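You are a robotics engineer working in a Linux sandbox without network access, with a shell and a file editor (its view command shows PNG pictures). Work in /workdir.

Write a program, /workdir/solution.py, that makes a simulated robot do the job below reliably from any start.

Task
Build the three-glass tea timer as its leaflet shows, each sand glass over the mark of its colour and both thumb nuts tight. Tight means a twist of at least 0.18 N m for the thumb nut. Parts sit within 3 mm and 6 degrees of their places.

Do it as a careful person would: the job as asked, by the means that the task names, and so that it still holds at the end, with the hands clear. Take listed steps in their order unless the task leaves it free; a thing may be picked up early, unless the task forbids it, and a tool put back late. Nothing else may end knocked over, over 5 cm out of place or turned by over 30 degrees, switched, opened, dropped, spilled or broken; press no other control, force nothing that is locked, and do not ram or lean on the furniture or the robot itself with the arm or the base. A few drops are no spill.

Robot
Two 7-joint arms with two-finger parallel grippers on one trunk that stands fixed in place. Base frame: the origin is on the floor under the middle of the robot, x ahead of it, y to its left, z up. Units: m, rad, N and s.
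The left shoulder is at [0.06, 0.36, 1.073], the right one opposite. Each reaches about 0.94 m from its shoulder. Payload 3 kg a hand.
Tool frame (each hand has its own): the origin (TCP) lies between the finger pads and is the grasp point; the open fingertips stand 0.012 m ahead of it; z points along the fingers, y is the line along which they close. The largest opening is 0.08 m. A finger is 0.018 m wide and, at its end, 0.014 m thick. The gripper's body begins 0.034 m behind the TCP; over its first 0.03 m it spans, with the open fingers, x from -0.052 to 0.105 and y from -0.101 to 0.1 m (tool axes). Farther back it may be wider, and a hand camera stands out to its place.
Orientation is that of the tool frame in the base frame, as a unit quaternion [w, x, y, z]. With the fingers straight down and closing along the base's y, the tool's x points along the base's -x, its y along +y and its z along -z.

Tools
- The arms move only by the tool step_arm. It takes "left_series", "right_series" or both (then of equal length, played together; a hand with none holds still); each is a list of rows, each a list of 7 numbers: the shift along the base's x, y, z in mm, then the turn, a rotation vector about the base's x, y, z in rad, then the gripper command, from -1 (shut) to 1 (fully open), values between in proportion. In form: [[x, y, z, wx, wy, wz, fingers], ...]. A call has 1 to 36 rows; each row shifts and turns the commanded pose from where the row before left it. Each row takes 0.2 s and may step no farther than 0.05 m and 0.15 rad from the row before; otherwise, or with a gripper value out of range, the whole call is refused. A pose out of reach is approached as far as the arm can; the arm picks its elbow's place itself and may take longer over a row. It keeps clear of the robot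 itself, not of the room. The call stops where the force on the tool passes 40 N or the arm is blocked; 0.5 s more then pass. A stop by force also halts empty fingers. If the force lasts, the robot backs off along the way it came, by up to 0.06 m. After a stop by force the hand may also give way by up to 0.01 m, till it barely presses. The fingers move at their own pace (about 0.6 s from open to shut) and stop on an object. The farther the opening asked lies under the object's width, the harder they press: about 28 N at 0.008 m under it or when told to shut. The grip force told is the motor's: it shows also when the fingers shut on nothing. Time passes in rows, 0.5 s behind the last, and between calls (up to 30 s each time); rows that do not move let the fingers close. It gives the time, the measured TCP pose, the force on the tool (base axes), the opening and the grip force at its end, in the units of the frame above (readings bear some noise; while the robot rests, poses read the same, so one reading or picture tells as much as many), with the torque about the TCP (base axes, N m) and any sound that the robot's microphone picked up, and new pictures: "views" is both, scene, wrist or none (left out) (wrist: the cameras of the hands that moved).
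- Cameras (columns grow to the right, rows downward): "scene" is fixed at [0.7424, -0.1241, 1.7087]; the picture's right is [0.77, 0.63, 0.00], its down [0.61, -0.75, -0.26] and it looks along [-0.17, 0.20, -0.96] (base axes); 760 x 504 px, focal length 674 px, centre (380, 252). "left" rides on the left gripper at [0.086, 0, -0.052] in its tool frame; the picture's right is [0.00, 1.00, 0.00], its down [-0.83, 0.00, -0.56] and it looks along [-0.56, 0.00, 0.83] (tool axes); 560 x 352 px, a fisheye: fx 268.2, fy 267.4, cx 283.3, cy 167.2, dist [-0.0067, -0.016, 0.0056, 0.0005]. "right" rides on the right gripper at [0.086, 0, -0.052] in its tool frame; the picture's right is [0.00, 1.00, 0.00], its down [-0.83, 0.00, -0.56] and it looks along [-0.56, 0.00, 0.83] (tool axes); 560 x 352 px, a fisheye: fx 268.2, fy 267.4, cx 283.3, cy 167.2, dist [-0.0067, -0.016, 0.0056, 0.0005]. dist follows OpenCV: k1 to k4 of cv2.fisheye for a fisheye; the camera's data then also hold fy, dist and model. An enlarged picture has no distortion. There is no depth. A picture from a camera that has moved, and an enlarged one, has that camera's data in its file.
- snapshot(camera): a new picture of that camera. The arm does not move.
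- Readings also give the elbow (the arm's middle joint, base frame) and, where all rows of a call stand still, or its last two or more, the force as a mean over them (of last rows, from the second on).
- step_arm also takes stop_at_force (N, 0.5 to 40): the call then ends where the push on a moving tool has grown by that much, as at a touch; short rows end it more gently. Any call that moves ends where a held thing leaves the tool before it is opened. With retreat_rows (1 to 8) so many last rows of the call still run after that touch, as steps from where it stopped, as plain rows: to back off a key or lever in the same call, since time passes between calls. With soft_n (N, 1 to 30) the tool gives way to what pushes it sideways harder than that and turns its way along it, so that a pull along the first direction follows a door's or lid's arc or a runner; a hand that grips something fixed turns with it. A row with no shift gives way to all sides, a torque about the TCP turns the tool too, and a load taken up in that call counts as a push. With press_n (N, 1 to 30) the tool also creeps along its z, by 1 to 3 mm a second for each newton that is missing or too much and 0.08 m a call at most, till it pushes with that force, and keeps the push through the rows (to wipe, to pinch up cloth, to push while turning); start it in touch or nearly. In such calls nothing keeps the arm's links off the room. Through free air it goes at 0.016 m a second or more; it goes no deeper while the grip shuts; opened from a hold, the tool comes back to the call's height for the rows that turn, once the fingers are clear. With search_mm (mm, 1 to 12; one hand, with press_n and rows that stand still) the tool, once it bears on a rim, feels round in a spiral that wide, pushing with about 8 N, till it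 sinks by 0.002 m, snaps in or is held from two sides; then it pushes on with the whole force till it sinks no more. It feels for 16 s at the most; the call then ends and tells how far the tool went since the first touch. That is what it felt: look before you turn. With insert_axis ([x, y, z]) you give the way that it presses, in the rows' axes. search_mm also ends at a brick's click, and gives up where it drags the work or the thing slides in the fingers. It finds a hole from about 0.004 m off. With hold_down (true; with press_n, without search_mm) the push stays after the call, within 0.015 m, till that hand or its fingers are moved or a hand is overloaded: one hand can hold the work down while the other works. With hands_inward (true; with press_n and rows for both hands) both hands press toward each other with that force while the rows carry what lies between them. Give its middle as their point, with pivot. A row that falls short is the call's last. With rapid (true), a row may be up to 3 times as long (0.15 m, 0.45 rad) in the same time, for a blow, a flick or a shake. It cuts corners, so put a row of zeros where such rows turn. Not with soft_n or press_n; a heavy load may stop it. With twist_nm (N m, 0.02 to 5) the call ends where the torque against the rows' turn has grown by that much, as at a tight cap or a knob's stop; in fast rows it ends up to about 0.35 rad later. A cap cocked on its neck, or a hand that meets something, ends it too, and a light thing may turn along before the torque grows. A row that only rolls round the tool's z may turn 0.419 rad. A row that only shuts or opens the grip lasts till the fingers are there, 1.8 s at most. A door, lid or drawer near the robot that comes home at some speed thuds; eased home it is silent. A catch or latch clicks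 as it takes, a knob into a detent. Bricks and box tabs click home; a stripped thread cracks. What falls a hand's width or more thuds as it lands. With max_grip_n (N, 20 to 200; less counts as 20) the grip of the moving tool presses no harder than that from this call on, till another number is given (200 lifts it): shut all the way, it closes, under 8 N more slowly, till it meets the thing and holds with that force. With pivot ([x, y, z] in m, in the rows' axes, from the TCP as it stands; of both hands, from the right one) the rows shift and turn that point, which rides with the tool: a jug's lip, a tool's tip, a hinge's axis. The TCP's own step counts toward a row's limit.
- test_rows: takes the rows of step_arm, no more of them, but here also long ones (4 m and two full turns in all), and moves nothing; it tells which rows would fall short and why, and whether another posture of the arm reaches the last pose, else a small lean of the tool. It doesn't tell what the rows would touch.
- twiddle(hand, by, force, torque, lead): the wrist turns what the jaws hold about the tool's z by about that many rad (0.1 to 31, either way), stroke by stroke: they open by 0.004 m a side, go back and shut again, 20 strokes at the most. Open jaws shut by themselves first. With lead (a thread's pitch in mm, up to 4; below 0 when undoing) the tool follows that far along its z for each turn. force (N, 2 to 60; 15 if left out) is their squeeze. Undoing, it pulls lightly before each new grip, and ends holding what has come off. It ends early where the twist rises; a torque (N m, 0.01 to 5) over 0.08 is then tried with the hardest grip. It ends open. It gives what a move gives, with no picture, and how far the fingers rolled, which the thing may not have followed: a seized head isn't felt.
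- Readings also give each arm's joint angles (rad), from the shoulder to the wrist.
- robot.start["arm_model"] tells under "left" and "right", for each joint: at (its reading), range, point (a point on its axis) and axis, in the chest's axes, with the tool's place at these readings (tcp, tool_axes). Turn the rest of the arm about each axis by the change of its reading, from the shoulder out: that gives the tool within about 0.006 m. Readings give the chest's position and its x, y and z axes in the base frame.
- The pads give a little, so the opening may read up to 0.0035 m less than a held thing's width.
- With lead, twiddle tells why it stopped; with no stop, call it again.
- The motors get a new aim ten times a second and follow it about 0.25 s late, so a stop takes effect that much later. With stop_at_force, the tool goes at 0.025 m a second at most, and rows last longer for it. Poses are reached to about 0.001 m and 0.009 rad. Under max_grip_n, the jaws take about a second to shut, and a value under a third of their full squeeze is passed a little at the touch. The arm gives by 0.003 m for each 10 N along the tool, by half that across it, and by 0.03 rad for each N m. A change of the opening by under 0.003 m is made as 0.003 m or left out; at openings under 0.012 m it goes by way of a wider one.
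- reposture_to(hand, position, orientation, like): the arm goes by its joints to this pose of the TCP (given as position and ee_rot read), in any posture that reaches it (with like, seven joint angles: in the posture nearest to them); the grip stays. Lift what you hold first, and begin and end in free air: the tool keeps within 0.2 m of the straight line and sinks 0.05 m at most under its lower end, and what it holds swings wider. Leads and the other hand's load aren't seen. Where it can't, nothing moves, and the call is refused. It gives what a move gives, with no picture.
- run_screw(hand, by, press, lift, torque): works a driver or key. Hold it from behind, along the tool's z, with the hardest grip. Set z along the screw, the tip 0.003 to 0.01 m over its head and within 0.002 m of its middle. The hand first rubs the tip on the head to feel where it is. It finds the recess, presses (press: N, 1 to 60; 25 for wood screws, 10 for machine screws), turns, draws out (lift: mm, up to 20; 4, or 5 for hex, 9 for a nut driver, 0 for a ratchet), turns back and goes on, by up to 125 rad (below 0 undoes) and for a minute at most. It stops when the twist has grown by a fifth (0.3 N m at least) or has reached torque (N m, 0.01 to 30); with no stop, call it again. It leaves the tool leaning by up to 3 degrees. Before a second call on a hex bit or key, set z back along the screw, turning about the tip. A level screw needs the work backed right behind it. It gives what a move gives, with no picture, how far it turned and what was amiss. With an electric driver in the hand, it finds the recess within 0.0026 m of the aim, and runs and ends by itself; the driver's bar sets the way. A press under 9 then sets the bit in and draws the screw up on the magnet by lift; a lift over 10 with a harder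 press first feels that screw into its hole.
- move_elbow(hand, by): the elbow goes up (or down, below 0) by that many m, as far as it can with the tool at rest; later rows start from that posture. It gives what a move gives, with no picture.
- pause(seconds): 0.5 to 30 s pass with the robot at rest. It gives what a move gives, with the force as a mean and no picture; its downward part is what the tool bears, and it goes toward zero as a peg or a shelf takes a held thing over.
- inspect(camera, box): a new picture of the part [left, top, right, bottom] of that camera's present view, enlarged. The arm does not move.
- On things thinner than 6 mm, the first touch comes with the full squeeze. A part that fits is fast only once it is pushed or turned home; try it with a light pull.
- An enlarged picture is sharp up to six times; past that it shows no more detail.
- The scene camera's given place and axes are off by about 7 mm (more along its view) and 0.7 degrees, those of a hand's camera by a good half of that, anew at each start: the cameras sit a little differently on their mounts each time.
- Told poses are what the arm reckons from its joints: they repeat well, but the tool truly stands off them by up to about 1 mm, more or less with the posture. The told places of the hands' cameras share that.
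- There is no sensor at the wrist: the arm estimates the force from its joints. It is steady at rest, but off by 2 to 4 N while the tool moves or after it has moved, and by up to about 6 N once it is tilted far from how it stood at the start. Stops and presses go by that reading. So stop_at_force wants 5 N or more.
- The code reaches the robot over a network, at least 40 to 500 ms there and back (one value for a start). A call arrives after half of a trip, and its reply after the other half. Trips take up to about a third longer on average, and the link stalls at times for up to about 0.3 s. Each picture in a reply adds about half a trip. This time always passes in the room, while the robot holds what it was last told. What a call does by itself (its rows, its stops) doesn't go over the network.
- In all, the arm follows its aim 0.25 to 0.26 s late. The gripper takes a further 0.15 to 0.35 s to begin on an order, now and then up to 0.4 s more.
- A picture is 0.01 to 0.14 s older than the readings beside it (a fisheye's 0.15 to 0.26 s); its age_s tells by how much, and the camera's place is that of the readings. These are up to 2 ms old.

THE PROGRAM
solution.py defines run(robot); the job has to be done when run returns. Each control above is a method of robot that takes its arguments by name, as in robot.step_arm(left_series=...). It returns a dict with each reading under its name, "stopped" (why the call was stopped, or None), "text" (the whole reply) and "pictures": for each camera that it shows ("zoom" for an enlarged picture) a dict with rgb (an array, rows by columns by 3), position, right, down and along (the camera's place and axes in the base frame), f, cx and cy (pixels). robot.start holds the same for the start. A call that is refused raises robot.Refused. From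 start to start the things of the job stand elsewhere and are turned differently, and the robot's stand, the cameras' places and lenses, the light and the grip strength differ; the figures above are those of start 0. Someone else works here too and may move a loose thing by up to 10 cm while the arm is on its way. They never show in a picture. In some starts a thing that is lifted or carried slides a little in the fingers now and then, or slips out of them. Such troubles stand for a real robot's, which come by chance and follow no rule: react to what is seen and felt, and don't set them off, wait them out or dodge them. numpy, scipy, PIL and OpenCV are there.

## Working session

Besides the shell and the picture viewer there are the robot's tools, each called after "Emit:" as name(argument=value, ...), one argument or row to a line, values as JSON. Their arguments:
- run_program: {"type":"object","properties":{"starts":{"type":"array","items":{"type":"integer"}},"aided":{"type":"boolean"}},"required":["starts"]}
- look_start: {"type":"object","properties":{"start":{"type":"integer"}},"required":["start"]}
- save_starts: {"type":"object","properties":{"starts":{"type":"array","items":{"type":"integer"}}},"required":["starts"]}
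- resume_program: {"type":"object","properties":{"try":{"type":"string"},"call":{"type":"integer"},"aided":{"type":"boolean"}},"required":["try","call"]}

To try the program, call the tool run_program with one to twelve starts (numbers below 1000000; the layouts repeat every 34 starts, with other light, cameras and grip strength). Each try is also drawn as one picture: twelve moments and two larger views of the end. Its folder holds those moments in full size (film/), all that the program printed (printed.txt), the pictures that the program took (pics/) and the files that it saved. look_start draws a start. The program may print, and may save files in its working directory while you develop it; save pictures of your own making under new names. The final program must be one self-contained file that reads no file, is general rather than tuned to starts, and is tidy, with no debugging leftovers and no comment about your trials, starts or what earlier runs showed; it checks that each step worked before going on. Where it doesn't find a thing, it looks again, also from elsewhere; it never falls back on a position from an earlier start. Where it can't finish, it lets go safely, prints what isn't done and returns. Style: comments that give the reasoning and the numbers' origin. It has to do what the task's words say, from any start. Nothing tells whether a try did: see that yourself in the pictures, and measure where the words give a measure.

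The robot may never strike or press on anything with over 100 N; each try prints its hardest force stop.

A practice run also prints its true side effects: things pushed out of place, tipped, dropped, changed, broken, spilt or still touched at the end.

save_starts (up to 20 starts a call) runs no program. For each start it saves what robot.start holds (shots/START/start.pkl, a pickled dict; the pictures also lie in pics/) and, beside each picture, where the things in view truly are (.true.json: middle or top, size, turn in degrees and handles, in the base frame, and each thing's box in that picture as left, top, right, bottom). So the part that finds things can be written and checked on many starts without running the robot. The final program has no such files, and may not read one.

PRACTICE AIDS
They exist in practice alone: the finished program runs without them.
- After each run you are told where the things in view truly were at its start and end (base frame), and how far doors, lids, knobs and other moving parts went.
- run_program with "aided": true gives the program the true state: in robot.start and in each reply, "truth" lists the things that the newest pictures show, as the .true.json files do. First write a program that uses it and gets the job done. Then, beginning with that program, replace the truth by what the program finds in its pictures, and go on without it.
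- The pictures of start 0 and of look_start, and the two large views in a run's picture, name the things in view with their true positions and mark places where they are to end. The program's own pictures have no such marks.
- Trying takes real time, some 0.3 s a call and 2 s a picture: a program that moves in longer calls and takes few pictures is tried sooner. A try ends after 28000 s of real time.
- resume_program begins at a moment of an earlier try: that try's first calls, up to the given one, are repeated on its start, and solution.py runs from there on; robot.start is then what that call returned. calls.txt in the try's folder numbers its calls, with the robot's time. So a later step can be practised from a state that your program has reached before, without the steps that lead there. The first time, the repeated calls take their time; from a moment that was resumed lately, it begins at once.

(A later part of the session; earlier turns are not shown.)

```bash
cd /workdir; ls; wc -l dev/*.py solution.py; cat build.sh
```

```text
__pycache__
build.sh
dev
last.sh
mont.py
old
pics
runs
shots
solution.py
start0
tab.py
tab2.py
tmp
    75 dev/a_head.py
   335 dev/b_arm.py
   185 dev/c_parts.py
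   122 dev/d_bench.py
    26 dev/e1.py
    25 dev/e2.py
    50 dev/e3.py
    10 dev/e4.py
    40 dev/e5.py
   311 dev/e_see.py
   261 dev/f_find.py
   363 dev/g_plan.py
   545 dev/h_job.py
    59 dev/lib0.py
    75 dev/off.py
    75 dev/t1.py
    98 dev/t2.py
    40 dev/t3.py
     7 dev/truthlib.py
    34 dev/x1.py
    95 dev/x2.py
    52 dev/x3.py
    25 dev/x4.py
    28 dev/x5.py
    39 dev/x6.py
   125 dev/z_dev.py
  2322 solution.py
  5422 total
#!/bin/bash
cd /workdir/dev; cat a_head.py b_arm.py c_parts.py d_bench.py e_see.py f_find.py g_plan.py h_job.py > ../solution.py
[ "$1" = final ] || cat z_dev.py >> ../solution.py
python3 -m py_compile ../solution.py && wc -l ../solution.py
```

```bash
cd /workdir; cat dev/a_head.py dev/b_arm.py
```

```text
"""Builds the three-glass tea timer: pillars, sand glasses, top bar, thumb nuts.

Only the hand cameras are used. A survey from above finds the parts roughly; each hand
then calibrates its camera on the timer's base. Every part is measured closely before it
is grasped, again in the fingers just before it is fitted, and once more after it is let
go. Hand poses are picked for reach and for clearance from everything that was seen.
When anything is amiss, the table is surveyed anew, and what has fallen is stood up again.

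Lengths are in m, angles in degrees unless a name says otherwise.
"""
import functools
import itertools
from dataclasses import dataclass, field, replace

import cv2
import numpy as np
from scipy.spatial import ConvexHull, cKDTree
from scipy.spatial.transform import Rotation

# ---------------------------------------------------------------------------- the kit
# Sizes measured on the parts in enlarged pictures. Heights count from a part's underside.
BASE_SIZE, BAR_SIZE, WOOD_CHAMFER = (0.160, 0.054, 0.018), (0.160, 0.040, 0.010), 0.0009
ROD_X, ROD_R, ROD_TOP, THREAD_LENGTH = 0.064, 0.003, 0.126, 0.010
POCKET_X, POCKET_R, POCKET_FLOOR = 0.032, 0.014, 0.011
BAR_HOLES = [(-ROD_X, 0.0036), (-POCKET_X, 0.0065), (0.0, 0.0065), (POCKET_X, 0.0065), (ROD_X, 0.0036)]
PILLAR_R, PILLAR_H, BORE_R = 0.00745, 0.090, 0.0035
GLASS_R, GLASS_H, NUB_R = 0.012, 0.105, 0.005
GLASS_CAPS, GLASS_SHOULDER = (0.014, 0.073), 0.096      # clear between its coloured caps; a nub stands on the shoulder
NUT_R, NUT_H, NUT_PITCH = 0.0131, 0.016, 0.001
COLLAR_R, COLLAR_H = 0.007, 0.003       # under the nut, round its blind bore
TIGHT = 0.18        # N m, as the task asks
COLOURS = ("green", "yellow", "red")
HEIGHTS = {"pillar": PILLAR_H, "glass": GLASS_H, "bar": BAR_SIZE[2], "nut": NUT_H}
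BAR_TOP = BASE_SIZE[2] + PILLAR_H + BAR_SIZE[2]
# How high its holder keeps a part off the table, and the holders as blocks (x, size): a board
# with two pegs, a rack, and a plate with two ribs.
HOLDER_LIFT = {"pillar": 0.012, "glass": 0.005, "bar": 0.016, "nut": 0.0}
HOLDER_BLOCKS = {
    "pillar": [(0.0, (0.12, 0.05, 0.012)), (-0.035, (0.006, 0.006, 0.034)), (0.035, (0.006, 0.006, 0.034))],
    "glass": [(0.0, (0.18, 0.05, 0.016))],
    "bar": [(0.0, (0.11, 0.05, 0.004)), (-0.05, (0.01, 0.05, 0.016)), (0.05, (0.01, 0.05, 0.016))]}
# The leaflet's face: width, and how far back and up its top edge lies from its foot.
LEAFLET = (0.42, 0.14, 0.265)

UP = np.array([0.0, 0.0, 1.0])


class Lost(Exception):
    """Something is not where it should be, so the table has to be looked over again."""


def up(height):
    return UP * height


def turn_z(yaw):
    c, s = np.cos(np.radians(yaw)), np.sin(np.radians(yaw))
    return np.array([[c, -s, 0.0], [s, c, 0.0], [0.0, 0.0, 1.0]])


def unit(v):
    return v / np.linalg.norm(v, axis=-1, keepdims=True)


def heading(v):
    return np.degrees(np.arctan2(v[1], v[0]))


def wrap(angle, period=360.0):
    return (angle + period / 2) % period - period / 2


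def flat_distance(a, b):
    return float(np.hypot(*(np.asarray(a)[:2] - np.asarray(b)[:2])))


# ---------------------------------------------------------------------------- the arms
@dataclass(frozen=True)
class Pose:
    """A hand pose. Yaw is the way that its camera looks; tilt swings the fingers from
    straight down toward that way, about the line along which they close."""
    p: np.ndarray
    yaw: float = 0.0
    tilt: float = 0.0

    def R(self):
        c, s = np.cos(np.radians(self.tilt)), np.sin(np.radians(self.tilt))
        return turn_z(self.yaw) @ np.array([[-c, 0.0, s], [0.0, 1.0, 0.0], [-s, 0.0, -c]])

    def shifted(self, by):
        return replace(self, p=self.p + by)

    def at_height(self, z):
        return replace(self, p=np.array([self.p[0], self.p[1], z]))

    def toward(self, other, share):
        return Pose(self.p + share * (other.p - self.p), self.yaw + share * (other.yaw - self.yaw),
                    self.tilt + share * (other.tilt - self.tilt))

    def steps_to(self, other, length, angle):
        turn = abs(other.yaw - self.yaw) + abs(other.tilt - self.tilt)
        count = int(np.ceil(max(np.linalg.norm(other.p - self.p) / length, turn / angle, 1)))
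        return [self.toward(other, (i + 1) / count) for i in range(count)]


# Link lengths, from robot.start["arm_model"]: shoulder to elbow, elbow to wrist, and the
# wrist's place behind and beside the tool's axis.
UPPER_ARM, FOREARM, WRIST_BACK, WRIST_SIDE = 0.3266, 0.3928, 0.207, 0.088
FULL_STRETCH = 0.716     # 3 mm short of a straight arm
LEAST_STRETCH = 0.28     # the elbow joint's other limit
EASY_STRETCH = 0.68      # beyond this the elbow swings fast and the force reading gets poor
ELBOW_OUT = 0.06         # past the shoulder, sideways: no camera watches there, and a wall may be near
PARK = np.array([0.33, 0.38, 1.2])      # where the left hand waits; mirrored for the right
# The hand as boxes in tool axes (low corner, high corner): body, counterweight, the
# camera's slanted case in three steps, its strut. The depths come from touching the table with it.
HAND_BOXES = np.array([
    [[-0.033, -0.103, -0.150], [0.033, 0.103, -0.034]],
    [[-0.053, -0.020, -0.090], [-0.030, 0.020, -0.048]],
    [[0.060, -0.018, -0.080], [0.074, 0.018, -0.036]],
    [[0.074, -0.018, -0.080], [0.094, 0.018, -0.048]],
    [[0.094, -0.018, -0.080], [0.106, 0.018, -0.064]],
    [[0.030, -0.012, -0.110], [0.090, 0.012, -0.050]]])
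FINGERTIP, FINGER_WIDTH, FINGER_DEPTH = 0.012, 0.018, 0.017
# The shut fingertips as the camera sees them, measured in enlarged pictures: a black pad
# between grey carriers. Half widths of both, and the z of their near and far ends.
PAD_HALF, CARRIER_HALF, PAD_ENDS = 0.00835, 0.0131, (-0.0055, 0.0098)
# The camera's place and its right, down and along in tool axes, as its pictures tell them.
CAMERA_AT = np.array([0.0864, 0.0, -0.052])
CAMERA_AXES = np.array([[0.0, 1.0, 0.0], [-0.8268, 0.0, -0.5625], [-0.5625, 0.0, 0.8268]])


def finger_reach(tilt):
    """How far the fingertips' lowest corner lies under the TCP."""
    return FINGERTIP * np.cos(np.radians(tilt)) + FINGER_WIDTH / 2 * abs(np.sin(np.radians(tilt)))


def box_distance(points, low, high):
    beyond = np.maximum(np.maximum(low - points, points - high), 0)
    return np.sqrt(np.einsum("...i,...i", beyond, beyond))


def as_balls(points, radius=0.0):
    return np.c_[points, np.full(len(points), radius)]


def segment_distance(points, a, b):
    share = np.clip((points - a) @ (b - a) / ((b - a) @ (b - a)), 0, 1)
    return np.linalg.norm(points - a - share[:, None] * (b - a), axis=1)


class Arm:
    """One arm: its moves, its readings, and a model of what it reaches and would touch."""

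    def __init__(self, robot, name, readings):
        self.robot, self.name = robot, name
        self.readings = readings            # shared: each reply tells of both arms
        self.shoulder = np.add(robot.start["chest position"], robot.start["arm_model"][name]["point"][0])
        self.side = 1 if name == "left" else -1
        # The last joint turns 119 degrees one way from the arm's own direction and 209 the
        # other, mirrored between the arms; 14 are kept in hand.
        self.roll_range = sorted((105.0 * self.side, -195.0 * self.side))
        self.easy_joints = self["joint angles"]
        self.fingers = 1.0
        self.strength = 0.0                 # the force with which they shut on nothing
        self.load = None                    # the part that it holds, in tool axes
        self.waits = False                  # where it is, while the other one works
        self.aim = Pose(np.zeros(3))
        self.camera_error = np.zeros(6)
        self.reading_error = np.zeros(3)    # pictures tell the hand's place with more digits
        self.lens = robot.start["pictures"][name]
        self.table_colour = None
        self.take_measured_as_aim()

    # ------------------------------------------------------------------------ readings
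    def __getitem__(self, reading):
        return self.readings[f"{self.name}_{reading}"]

    @property
    def position(self):
        return self["position"] + self.reading_error

    @property
    def orientation(self):
        return Rotation.from_quat(np.roll(self["ee_rot"], -1)).as_matrix()

    @property
    def held(self):
        return self.load.carried_by(self.position, self.orientation)

    def holds(self, width):
        """The pads give by up to 3.5 mm, and a slipping grip reads next to no force."""
        return -0.0045 < self["width"] - width < 0.003 and self["grip_force"] > 8

    @property
    def is_wound(self):
        """Each round trip leaves the upper arm turned a little further about its own axis, and in the
        end the elbow swings out sideways. In the easy posture that joint is within 0.15 rad of zero."""
        return abs(self["joint angles"][2]) > 0.3

    def is_at(self, pose):
        """Within a few times what a plain move is told to miss by."""
        turn = Rotation.from_matrix(pose.R @ self.orientation.T).magnitude()
        return np.linalg.norm(self.position - pose.p) < 0.005 and turn < 0.04

    # ------------------------------------------------------------------------ moves
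    def call(self, control, **arguments):
        try:
            reply = getattr(self.robot, control)(**arguments)
        except self.robot.Refused as refusal:
            raise Lost(f"the robot refused to {control} ({refusal})") from refusal
        self.readings.update(reply)
        return reply

    def take_measured_as_aim(self):
        R = self.orientation
        yaw = heading([R[1, 1], -R[0, 1]])
        self.aim = Pose(self.position, self.aim.yaw + wrap(yaw - self.aim.yaw),
                        np.degrees(np.arctan2(-R[2, 0], -R[2, 2])))
        self.aim_R = R

    def rows_through(self, poses, most):
        """The rows, and the orientation that they end in. What a row may not turn is left to the next."""
        rows, p, R = [], self.aim.p, self.aim_R
        for pose in poses:
            turn = Rotation.from_matrix(pose.R @ R.T).as_rotvec()
            turn *= min(np.radians(most) / (np.linalg.norm(turn) + 1e-9), 1)
            rows.append([float(v) for v in (*(1000 * (pose.p - p)), *turn, self.fingers)])
            p, R = pose.p, Rotation.from_rotvec(turn).as_matrix() @ R
        return rows, R

    def move(self, *goals, step=0.04, turn=7.5, **options):
        """Go through the goals in straight lines. Gives why it stopped early, or None."""
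        poses, start = [], self.aim
        for goal in goals:
            poses += start.steps_to(goal, step, turn)
            start = goal
        for first in range(0, len(poses), 36):
            part = poses[first:first + 36]
            rows, R = self.rows_through(part, max(turn, 8.5))
            reply = self.call("step_arm", **{f"{self.name}_series": rows}, **options)
            if reply["stopped"]:
                self.follow_stop([self.aim, *part], touch="row's line" in reply["stopped"])
                return reply["stopped"]
            self.aim, self.aim_R = part[-1], R
            if "out of reach" in reply["text"] and not self.is_at(self.aim):
                self.take_measured_as_aim()
                return "out of reach"
        return None

    def follow_stop(self, path, touch):
        """Rows are relative, so the aim has to follow what a stop did to it: a touch leaves it
        on the row's line, any other stop puts it where the tool is."""
        near = int(np.argmin([np.linalg.norm(pose.p - self.position) for pose in path]))
        self.aim, self.aim_R = path[near], path[near].R
        if touch:
            along = unit(path[max(near, 1)].p - path[max(near, 1) - 1].p + up(1e-9))
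            self.aim = self.aim.shifted(along * (along @ (self.position - self.aim.p)))
        else:
            self.take_measured_as_aim()

    def fly(self, goal):
        """Straight up to the goal's height, then across: for goals high above everything."""
        start = self.aim.at_height(max(goal.p[2], self.aim.p[2]))
        way = [*self.aim.steps_to(start, 0.04, 7.5), *start.steps_to(goal, 0.04, 7.5)]
        return self.move(*map(self.within_reach, way), step=0.045)

    def unwind(self, pose):
        """Go to the pose by the joints and take the posture of the start again: left to itself, the elbow drifts."""
        quaternion = np.roll(Rotation.from_matrix(pose.R).as_quat(), 1)
        try:
            self.call("reposture_to", hand=self.name, position=pose.p.tolist(), orientation=quaternion.tolist(), like=self.easy_joints)
        except Lost:
            self.fly(pose)
        self.aim = pose
        self.take_measured_as_aim()

    def settle(self, pose, point=np.zeros(3)):
        """Bring a point of the tool to its place in the pose: friction in the joints leaves
        a plain move up to 1 mm off."""
        self.take_measured_as_aim()
        self.move(pose, step=0.01)
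        for _ in range(3):
            miss = pose.p + pose.R @ point - self.position - self.orientation @ point
            if not 0.0003 < np.linalg.norm(miss) < 0.003:
                break
            self.move(self.aim.shifted(miss))

    def lower(self, depth, step=0.005):
        """Go down by so much, or to a touch. Gives how much is missing. The force reading jumps
        now and then, so a touch counts only once it comes twice at the same height."""
        goal, floor, touch = self.aim.shifted(up(-depth)), self.position[2] - depth, np.inf
        while self.move(goal, step=step, stop_at_force=6):
            if touch - self.position[2] < 0.0015:
                return max(self.position[2] - floor, 0.0)
            touch = self.position[2]
            self.move(self.aim.shifted(up(0.003)))
        return 0.0

    def ease_off(self):
        """End a downward press: the aim comes up to where the hand is."""
        if self.position[2] - self.aim.p[2] > 0.0015:
            self.move(self.aim.at_height(self.position[2]), step=0.002)

    def ask_opening(self, width):
        """The fingers go there during the next move."""
        self.fingers = float(np.clip(width / 0.04 - 1, -1, 1))

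    def set_opening(self, width):
        self.ask_opening(width)
        self.call("step_arm", **{f"{self.name}_series": [[0.0] * 6 + [self.fingers]]})

    # ------------------------------------------------------------------------ the model
    def own_yaw(self, p):
        """The yaw that looks straight out from the shoulder."""
        return heading(p - self.shoulder)

    def yaws_for(self, p, yaw, period):
        """Those of yaw + k * period that the wrist can take at p, the least roll first."""
        rolls = wrap(yaw - self.own_yaw(p), period) + period * np.arange(-360 // period, 360 // period + 1)
        return [self.own_yaw(p) + roll for roll in sorted(rolls, key=abs) if self.roll_range[0] <= roll <= self.roll_range[1]]

    def joints(self, pose):
        """Elbow and wrist for a pose, with the elbow up in the arm's upright plane."""
        axis = pose.R[:, 2]
        flange = pose.p - WRIST_BACK * axis - self.shoulder
        forearm = flange
        for _ in range(3):
            side = forearm - (forearm @ axis) * axis
            wrist = flange - WRIST_SIDE / (side @ side) ** 0.5 * side
            span = (wrist @ wrist) ** 0.5
            ahead = np.clip((span ** 2 + UPPER_ARM ** 2 - FOREARM ** 2) / (2 * span), -UPPER_ARM, UPPER_ARM)
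            rise = UP - wrist[2] * wrist / span ** 2
            elbow = ahead / span * wrist + ((UPPER_ARM ** 2 - ahead ** 2) / (rise @ rise)) ** 0.5 * rise
            forearm = wrist - elbow
        return self.shoulder + elbow, self.shoulder + wrist

    def stretch(self, pose):
        return float(np.linalg.norm(self.joints(pose)[1] - self.shoulder))

    def elbow_fits(self, pose):
        """The arm helps a roll toward the wrist's long side by swinging its elbow out, by up to 0.27 of that roll."""
        elbow, wrist = np.subtract(self.joints(pose), self.shoulder)
        swing = -self.side * 0.27 * max(self.side * (self.own_yaw(pose.p) - pose.yaw), 0)
        return self.side * Rotation.from_rotvec(np.radians(swing) * unit(wrist)).apply(elbow)[1] < ELBOW_OUT

    def wrist_fits(self, pose):
        """A tilt must not bring the hand in line with the forearm, where the wrist would whirl
        round, nor take the last joint to its end."""
        if abs(pose.tilt) < 4:
            return True
        elbow, wrist = self.joints(pose)
        axis, left = pose.R[:, 2], unit(np.cross(UP, wrist - self.shoulder))
        bend = axis @ np.cross(left, unit(wrist - elbow)) + 0.4 * abs(axis @ left)
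        across, ahead, _ = (pose.p - wrist) @ pose.R[:, [1, 0, 2]] * [-1, -1, 1]
        roll = pose.yaw - self.own_yaw(pose.p)
        roll += wrap(heading([ahead, across]) - roll)
        return bend > 0.4 and self.roll_range[0] - 5 < roll < self.roll_range[1] + 5

    def crowds_other(self, pose):
        """Whether hand or wrist come within two half hands (0.22) of the other arm where it waits, seen from above."""
        points = np.array([pose.p, pose.p - WRIST_BACK * pose.R[:, 2], self.joints(pose)[1]]) * [1, -self.side, 0]
        return segment_distance(points, self.shoulder * [1, self.side, 0], PARK * [1, 1, 0]).min() < 0.22

    def forearm(self, pose):
        """The ends of a rod, 0.09 in radius, round the forearm: at the wrist it bulges toward the other arm."""
        elbow, wrist = self.joints(pose)
        return elbow, wrist - self.side * 0.035 * unit(np.cross(wrist - elbow, pose.R[:, 2]))

    def within_reach(self, pose):
        """The pose, drawn toward the shoulder, or away from it, and righted, as far as it has to be."""
        outward = unit((pose.p - self.shoulder) * [1, 1, 0])
        while not self.wrist_fits(pose):
            pose = replace(pose, tilt=0.9 * pose.tilt)
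        while self.stretch(pose) > FULL_STRETCH:
            pose = pose.shifted(-0.003 * outward)
        while self.stretch(pose) < 0.5 and not self.elbow_fits(pose):
            pose = pose.shifted(0.005 * outward)
        return pose

    def clearance(self, pose, opening, balls):
        """Least gap between the arm and the balls (rows of x, y, z, radius). The arm picks its elbow's
        place itself, so a gap at the forearm counts for only a third."""
        height, away = balls[:, 2] - pose.p[2], np.hypot(*(balls[:, :2] - pose.p[:2]).T)
        in_question = height > (np.where(away < 0.17, -0.08, 0.2 * away - 0.02) if abs(pose.tilt) < 50 else -0.13)
        if not in_question.any():
            return np.inf
        points, radii = balls[in_question, :3], balls[in_question, 3]
        local = (points - pose.p) @ pose.R
        mirrored = np.c_[local[:, 0], np.abs(local[:, 1]), local[:, 2]]
        half = opening / 2
        behind = pose.p - pose.R[:, 2] * 0.16
        hand = [box_distance(local[None], HAND_BOXES[:, :1], HAND_BOXES[:, 1:]).min(axis=0),
                box_distance(mirrored, [-0.009, half, -0.01], [0.009, half + 0.014, FINGERTIP]),
                box_distance(mirrored, [-0.011, half + 0.008, -0.04], [0.011, half + 0.028, -0.012]),
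                segment_distance(points, behind, behind - pose.R[:, 2] * 0.1) - 0.052]
        forearm = segment_distance(points, *self.forearm(pose)) - 0.09
        return float(min((hand - radii).min(), (forearm - radii).min() / 3))

    def balls(self, pose):
        """The same shape as balls, for the other arm to keep clear of, with 12 mm to spare round the hand."""
        hand = pose.p + np.vstack([solid.surface[::3] for solid in solids_of("hand")]) @ pose.R.T
        behind = pose.p - np.outer(np.linspace(0.16, 0.26, 4), pose.R[:, 2])
        return np.vstack([as_balls(hand, 0.012), as_balls(behind, 0.06), as_balls(np.linspace(*self.forearm(pose), 9), 0.09)])

    def lowest_point(self, pose):
        """Height of the lowest corner of the hand's body, or of the wrist's underside."""
        down = pose.R[2]
        body = np.minimum(HAND_BOXES[:, 0] * down, HAND_BOXES[:, 1] * down).sum(axis=1).min()
        return pose.p[2] + min(body, -WRIST_BACK * down[2] - 0.085)
```

```bash
cd /workdir; cat dev/c_parts.py dev/d_bench.py
```

```text
# ---------------------------------------------------------------------------- the parts
def ring(radius, z, x=0.0, count=40):
    a = np.linspace(0, 2 * np.pi, count, endpoint=False)
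    return np.c_[x + radius * np.cos(a), radius * np.sin(a), np.full(count, z)]


def cylinder(radius, low, high, chamfer, x=0.0):
    return np.vstack([ring(radius - chamfer, low, x), ring(radius, low + chamfer, x),
                      ring(radius, high - chamfer, x), ring(radius - chamfer, high, x)])


def block(low, high, chamfer=0.0):
    corners = np.array(list(itertools.product(*zip(low, high))), float)
    inward = np.sign(corners.mean(axis=0) - corners) * chamfer
    return np.vstack([corners + inward * keep for keep in 1 - np.eye(3)])


def slab(size, chamfer):
    return block((-size[0] / 2, -size[1] / 2, 0), (size[0] / 2, size[1] / 2, size[2]), chamfer)


class Solid:
    """A convex piece of a part. Its outline in a picture is the hull of its corners. Its
    stuff tells which colour lies inside that outline. A flat one, such as a hole's rim, hides nothing."""

    def __init__(self, corners, stuff):
        self.corners, self.stuff = corners, stuff
        self.middle = corners.mean(axis=0)
        self.radius = np.linalg.norm(corners - self.middle, axis=1).max()
        self.size = np.sort(np.ptp(corners, axis=0))[1]
        flat = np.ptp(corners, axis=0).min() == 0
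        self.planes = None if flat else np.unique(ConvexHull(corners).equations.round(7), axis=0)

    def surface(self):
        """Points on the solid, some 6 mm apart (more on large ones), with its corners among them."""
        step = max(0.006, self.size / 30)
        points = [self.corners]
        for a, b, c in self.corners[ConvexHull(self.corners).simplices] if self.planes is not None else ():
            count = int(np.linalg.norm([b - a, c - a, c - b], axis=1).max() / step) + 2
            shares = np.array([(i, j) for i in range(count + 1) for j in range(count + 1 - i)]) / count
            points.append(a + shares @ [b - a, c - a])
        points = np.vstack(points)
        return points[np.unique((points / step).round(), axis=0, return_index=True)[1]]

    def outside(self, points):
        """About how far the points lie outside the solid (own axes), below zero inside."""
        return (points @ self.planes[:, :3].T + self.planes[:, 3]).max(axis=-1)

    def hides(self, eye, points):
        """Which of the points lie behind or inside the solid, seen from the eye (own axes)."""
        hidden = np.linalg.norm(np.cross(unit(points - eye), self.middle - eye), axis=1) < self.radius + 0.001
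        if not hidden.any():
            return hidden
        normals, offsets = self.planes[:, :3], self.planes[:, 3]
        outside = normals @ eye + offsets - 0.0005      # grown a little: edges right beside it are unsafe too
        rate = (points[hidden] - eye) @ normals.T
        share = -outside / np.where(np.abs(rate) < 1e-12, 1e-12, rate)
        enters = np.where(rate < 0, share, 0.0).max(axis=1)
        leaves = np.where(rate >= 0, share, 1.0).min(axis=1)
        hidden[hidden] = enters < np.minimum(leaves, 1.0)
        return hidden


@functools.lru_cache(maxsize=None)
def solids_of(kind, colour=""):
    if kind == "base":
        solids = [Solid(slab(BASE_SIZE, WOOD_CHAMFER), "walnut")]
        solids += [Solid(ring(POCKET_R, BASE_SIZE[2], k * POCKET_X), "hole") for k in (-1, 0, 1)]
        for x in (-ROD_X, ROD_X):
            solids += [Solid(cylinder(ROD_R, BASE_SIZE[2], ROD_TOP - THREAD_LENGTH, 0.0, x), "mirror"),
                       Solid(cylinder(ROD_R, ROD_TOP - THREAD_LENGTH, ROD_TOP, 0.0008, x), "steel")]
        return solids
    if kind == "bar":
        return [Solid(slab(BAR_SIZE, WOOD_CHAMFER), "walnut")] + [
            Solid(ring(radius, BAR_SIZE[2] - 0.001, x), "hole") for x, radius in BAR_HOLES]
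    if kind == "pillar":
        return [Solid(cylinder(PILLAR_R, 0.0, PILLAR_H, 0.0006), "brass"),
                Solid(ring(BORE_R, 0.0), "hole"), Solid(ring(BORE_R, PILLAR_H), "hole")]
    if kind == "glass":
        return [Solid(cylinder(GLASS_R, 0.0, GLASS_CAPS[0], 0.001), colour),
                Solid(cylinder(GLASS_R - 0.001, GLASS_CAPS[0], GLASS_CAPS[1], 0.0), "mirror"),
                Solid(cylinder(GLASS_R, GLASS_CAPS[1], GLASS_SHOULDER, 0.0014), colour),
                Solid(cylinder(NUB_R, GLASS_SHOULDER, GLASS_H, 0.0012), colour)]
    if kind == "nut":
        return [Solid(cylinder(NUT_R, COLLAR_H, NUT_H, 0.0006), "brass"),
                Solid(cylinder(COLLAR_R, 0.0, COLLAR_H, 0.0), "mirror"), Solid(ring(ROD_R, 0.0), "hole")]
    if kind == "leaflet":
        width, back, height = LEAFLET
        return [Solid(np.array([(x, y, z) for x in (-width / 2, width / 2) for y, z in ((0, 0), (back, height), (back, height - 0.004))]), "paper")]
    if kind.endswith("holder"):
        return [Solid(slab(size, 0.0) + [x, 0, 0], "mirror") for x, size in HOLDER_BLOCKS[kind.split()[0]]]
    if kind == "hand":
        return [Solid(block(*box), "mirror") for box in HAND_BOXES]
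    if kind == "pads":
        strips = [(-PAD_HALF, PAD_HALF, "black"), (PAD_HALF, CARRIER_HALF, "grey"), (-CARRIER_HALF, -PAD_HALF, "grey")]
        return [Solid(np.array([(FINGER_WIDTH / 2, y, z) for y in (a, b) for z in PAD_ENDS]), stuff) for a, b, stuff in strips]
    return [Solid(block((0, 0, 0), (FINGER_WIDTH, FINGER_DEPTH, 0.05)), "mirror")]


@dataclass(eq=False)
class Part:
    kind: str
    p: np.ndarray                   # the middle of its underside
    R: np.ndarray = field(default_factory=lambda: np.eye(3))
    colour: str = ""
    sure: bool = True               # or else it wants a closer look before it is grasped

    @property
    def name(self):
        return f"{self.colour} {self.kind}".strip()

    @property
    def middle(self):
        return self.point(z=HEIGHTS.get(self.kind, 0.0) / 2)

    @property
    def yaw(self):
        return heading(self.R[:, 0])

    @property
    def lean(self):
        return np.degrees(np.arccos(np.clip(self.R[2, 2], -1, 1)))

    @property
    def lies(self):
        """Whether it leans too much, either way up, for the fingers to right it as they shut."""
        return 15 < self.lean < 165

    @property
    def solids(self):
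        return solids_of(self.kind, self.colour)

    def point(self, x=0.0, y=0.0, z=0.0):
        return self.p + self.R @ [x, y, z]

    def seen_from(self, p, R):
        """The part in the axes of a frame."""
        return replace(self, p=(self.p - p) @ R, R=R.T @ self.R)

    def carried_by(self, p, R):
        """A part that is given in the axes of a frame, in the room's."""
        return replace(self, p=p + R @ self.p, R=R @ self.R)

    def turned_to(self, R):
        """The part in that orientation, about the same middle."""
        return replace(self, p=self.middle - R @ self.R.T @ (self.middle - self.p), R=R)

    def turned_over(self):
        return self.turned_to(self.R * [-1, 1, -1])

    def resting(self, floor, lean=0.0, yaw=0.0):
        """The part leaning toward that yaw, with its lowest point at the floor's height."""
        part = self.turned_to(turn_z(yaw) @ Rotation.from_euler("y", lean, degrees=True).as_matrix())
        return replace(part, p=part.p + up(floor - part.bottom))

    @property
    def bottom(self):
        return self.corners()[:, 2].min()

    def settled(self, floor):
        """The part once it has tipped onto its nearest face or side."""
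        lean = 90 * round(self.lean / 90)
        return self.resting(floor, lean, heading(self.R[:, 2]) if lean == 90 else self.yaw)

    def corners(self):
        return self.p + np.vstack([solid.corners for solid in self.solids]) @ self.R.T

    def surface(self):
        return self.p + np.vstack([solid.surface for solid in self.solids]) @ self.R.T

    def runs_into(self, other):
        """Whether its core lies in the other; a part that only rests on it does not."""
        points = (0.6 * self.surface() + 0.4 * self.middle - other.p) @ other.R
        gaps = np.min([solid.outside(points) for solid in other.solids if solid.planes is not None], axis=0)
        return np.mean(gaps < 0.001) > 0.1

    def hides(self, eye, points, but=None):
        hidden = np.zeros(len(points), bool)
        for solid in self.solids:
            if solid is not but and solid.planes is not None:
                hidden |= solid.hides((eye - self.p) @ self.R, (points - self.p) @ self.R)
        return hidden


# ---------------------------------------------------------------------------- the bench
@dataclass(frozen=True)
class Handling:
    """How one kind of part is held and fitted."""
    width: float        # between the pads
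    opening: float      # 8 to 12 mm a side to spare, yet slim enough to pass its neighbours
    holds: tuple        # places for the TCP in its own axes, the best first
    tip: float          # how far the fingertips stay over its underside
    look: float         # from how far above the grasp it is measured; it is lifted as far
    entry: float = 0.0  # how far above the base's underside it first meets its seat,
    rest: float = 0.0   # and where it ends


HANDLING = {
    # By a rod, just above a fitted pillar.
    "base": Handling(2 * ROD_R, 0.030, ((-ROD_X, 0, 0.123), (ROD_X, 0, 0.123)), 0.0, 0.05),
    # So near its top that the rod's end stays short of the gripper's body.
    "pillar": Handling(2 * PILLAR_R, 0.035, ((0, 0, 0.082), (0, 0, 0.045)), 0.0, 0.05, ROD_TOP, BASE_SIZE[2]),
    # By a cap, never by the glass.
    "glass": Handling(2 * GLASS_R, 0.040, ((0, 0, 0.090), (0, 0, 0.007)), 0.0, 0.05, BASE_SIZE[2], POCKET_FLOOR),
    # Between or beyond the ribs of its holder.
    "bar": Handling(BAR_SIZE[1], 0.058, tuple((x, 0, 0.005) for x in (0, -0.025, 0.025, -0.068, 0.068)), -0.004, 0.09,
                    ROD_TOP, BAR_TOP - BAR_SIZE[2]),
    "nut": Handling(2 * NUT_R, 0.042, ((0, 0, 0.0155),), 0.002, 0.05, ROD_TOP, BAR_TOP)}
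HOVER = ROD_TOP + 0.015     # a held part's underside waits here; a slide in the fingers is less than that
CELL = 0.003
# The part of the room that the arms can get at, as a grid of x and y.
GRID = np.stack(np.meshgrid(0.2 + CELL * np.arange(300), -0.6 + CELL * np.arange(400), indexing="ij"), axis=-1)


@dataclass(frozen=True)
class Seat:
    """A part's place in the timer: x counts along the base, from its middle."""
    kind: str
    x: float
    colour: str = ""

    @property
    def name(self):
        return f"{self.colour} {self.kind}".strip()


NUT_SEATS = Seat("nut", -ROD_X), Seat("nut", ROD_X)


def lift_of(part):
    """A long part that lies is lifted so high that it could swing down in the fingers."""
    return max(HANDLING[part.kind].look, HEIGHTS[part.kind] if part.lies else 0.0)


@dataclass(frozen=True, eq=False)
class Bench:
    """What is known to be on the table."""
    table: float                # its height
    on_table: np.ndarray        # its cells of the grid
    base: Part
    marks: tuple = ()           # their colours along the base, once read
    filled: tuple = ()          # seats
    loose: tuple = ()
    fixtures: tuple = ()        # holders and leaflets
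    clutter: np.ndarray = field(default_factory=lambda: np.zeros((0, 3)))       # points on all else
    decoys: tuple = ()          # what the survey took for parts, but a closer look did not
    helper: np.ndarray = field(default_factory=lambda: np.zeros((0, 4)))        # balls: an arm that steadies the timer

    def empty_seats(self):
        """In the leaflet's order."""
        glasses = [Seat("glass", k * POCKET_X, colour) for k, colour in zip((-1, 0, 1), self.marks or COLOURS)]
        seats = [Seat("pillar", -ROD_X), Seat("pillar", ROD_X), *glasses, Seat("bar", 0.0), *NUT_SEATS]
        return [seat for seat in seats if seat not in self.filled]

    def next_seats(self):
        """The glasses may go in in any order, so one that has fallen on the base comes first."""
        empty = self.empty_seats()
        names = [seat.name for seat in empty if seat.kind == empty[0].kind]
        names = [part.name for part in self.loose if part.name in names and flat_distance(part.middle, self.base.p) < ROD_X] or names
        return [seat for seat in empty if seat.name == names[0]]

    def on(self, seat, height=None):
        """The part as it sits in the seat, or at that height over it."""
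        height = HANDLING[seat.kind].rest if height is None else height
        return Part(seat.kind, self.base.point(seat.x, 0, height), self.base.R, seat.colour)

    def emptied(self, seat):
        return replace(self, filled=tuple(other for other in self.filled if other != seat))

    def timer(self):
        return [self.base] + [self.on(seat) for seat in self.filled] if self.base else []

    @property
    def things(self):
        return [*self.timer, *self.loose, *self.fixtures]

    def without(self, part):
        if part.kind == "base":
            return replace(self, base=None)
        return replace(self, loose=tuple(other for other in self.loose if other is not part))

    def plus(self, part, seat=None):
        if part.kind == "base":
            return replace(self, base=part)
        return replace(self, filled=(*self.filled, seat)) if seat else replace(self, loose=(*self.loose, part))

    def balls(self):
        """All that a hand could touch, grown by how far off the survey may have it."""
        return np.vstack([self.helper, as_balls(self.clutter, 0.01),
                          *(as_balls(part.surface(), 0.002) for part in (*self.timer, *self.loose)),
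                          *(as_balls(part.surface(), 0.005 * (part.kind == "leaflet")) for part in self.fixtures)])

    def room(self):
        """For each cell of the grid, how far off the nearest thing or the table's rim is."""
        free = self.on_table.copy()
        cells = np.clip(((self.balls[:, :2] - GRID[0, 0]) / CELL).round().astype(int), 0, np.subtract(free.shape, 1))
        free[cells[:, 0], cells[:, 1]] = 0
        return CELL * cv2.distanceTransform(free, cv2.DIST_L2, 5)

    def room_at(self, points):
        return sample(self.room, (points[..., 1::-1] - GRID[0, 0, ::-1]) / CELL)
```

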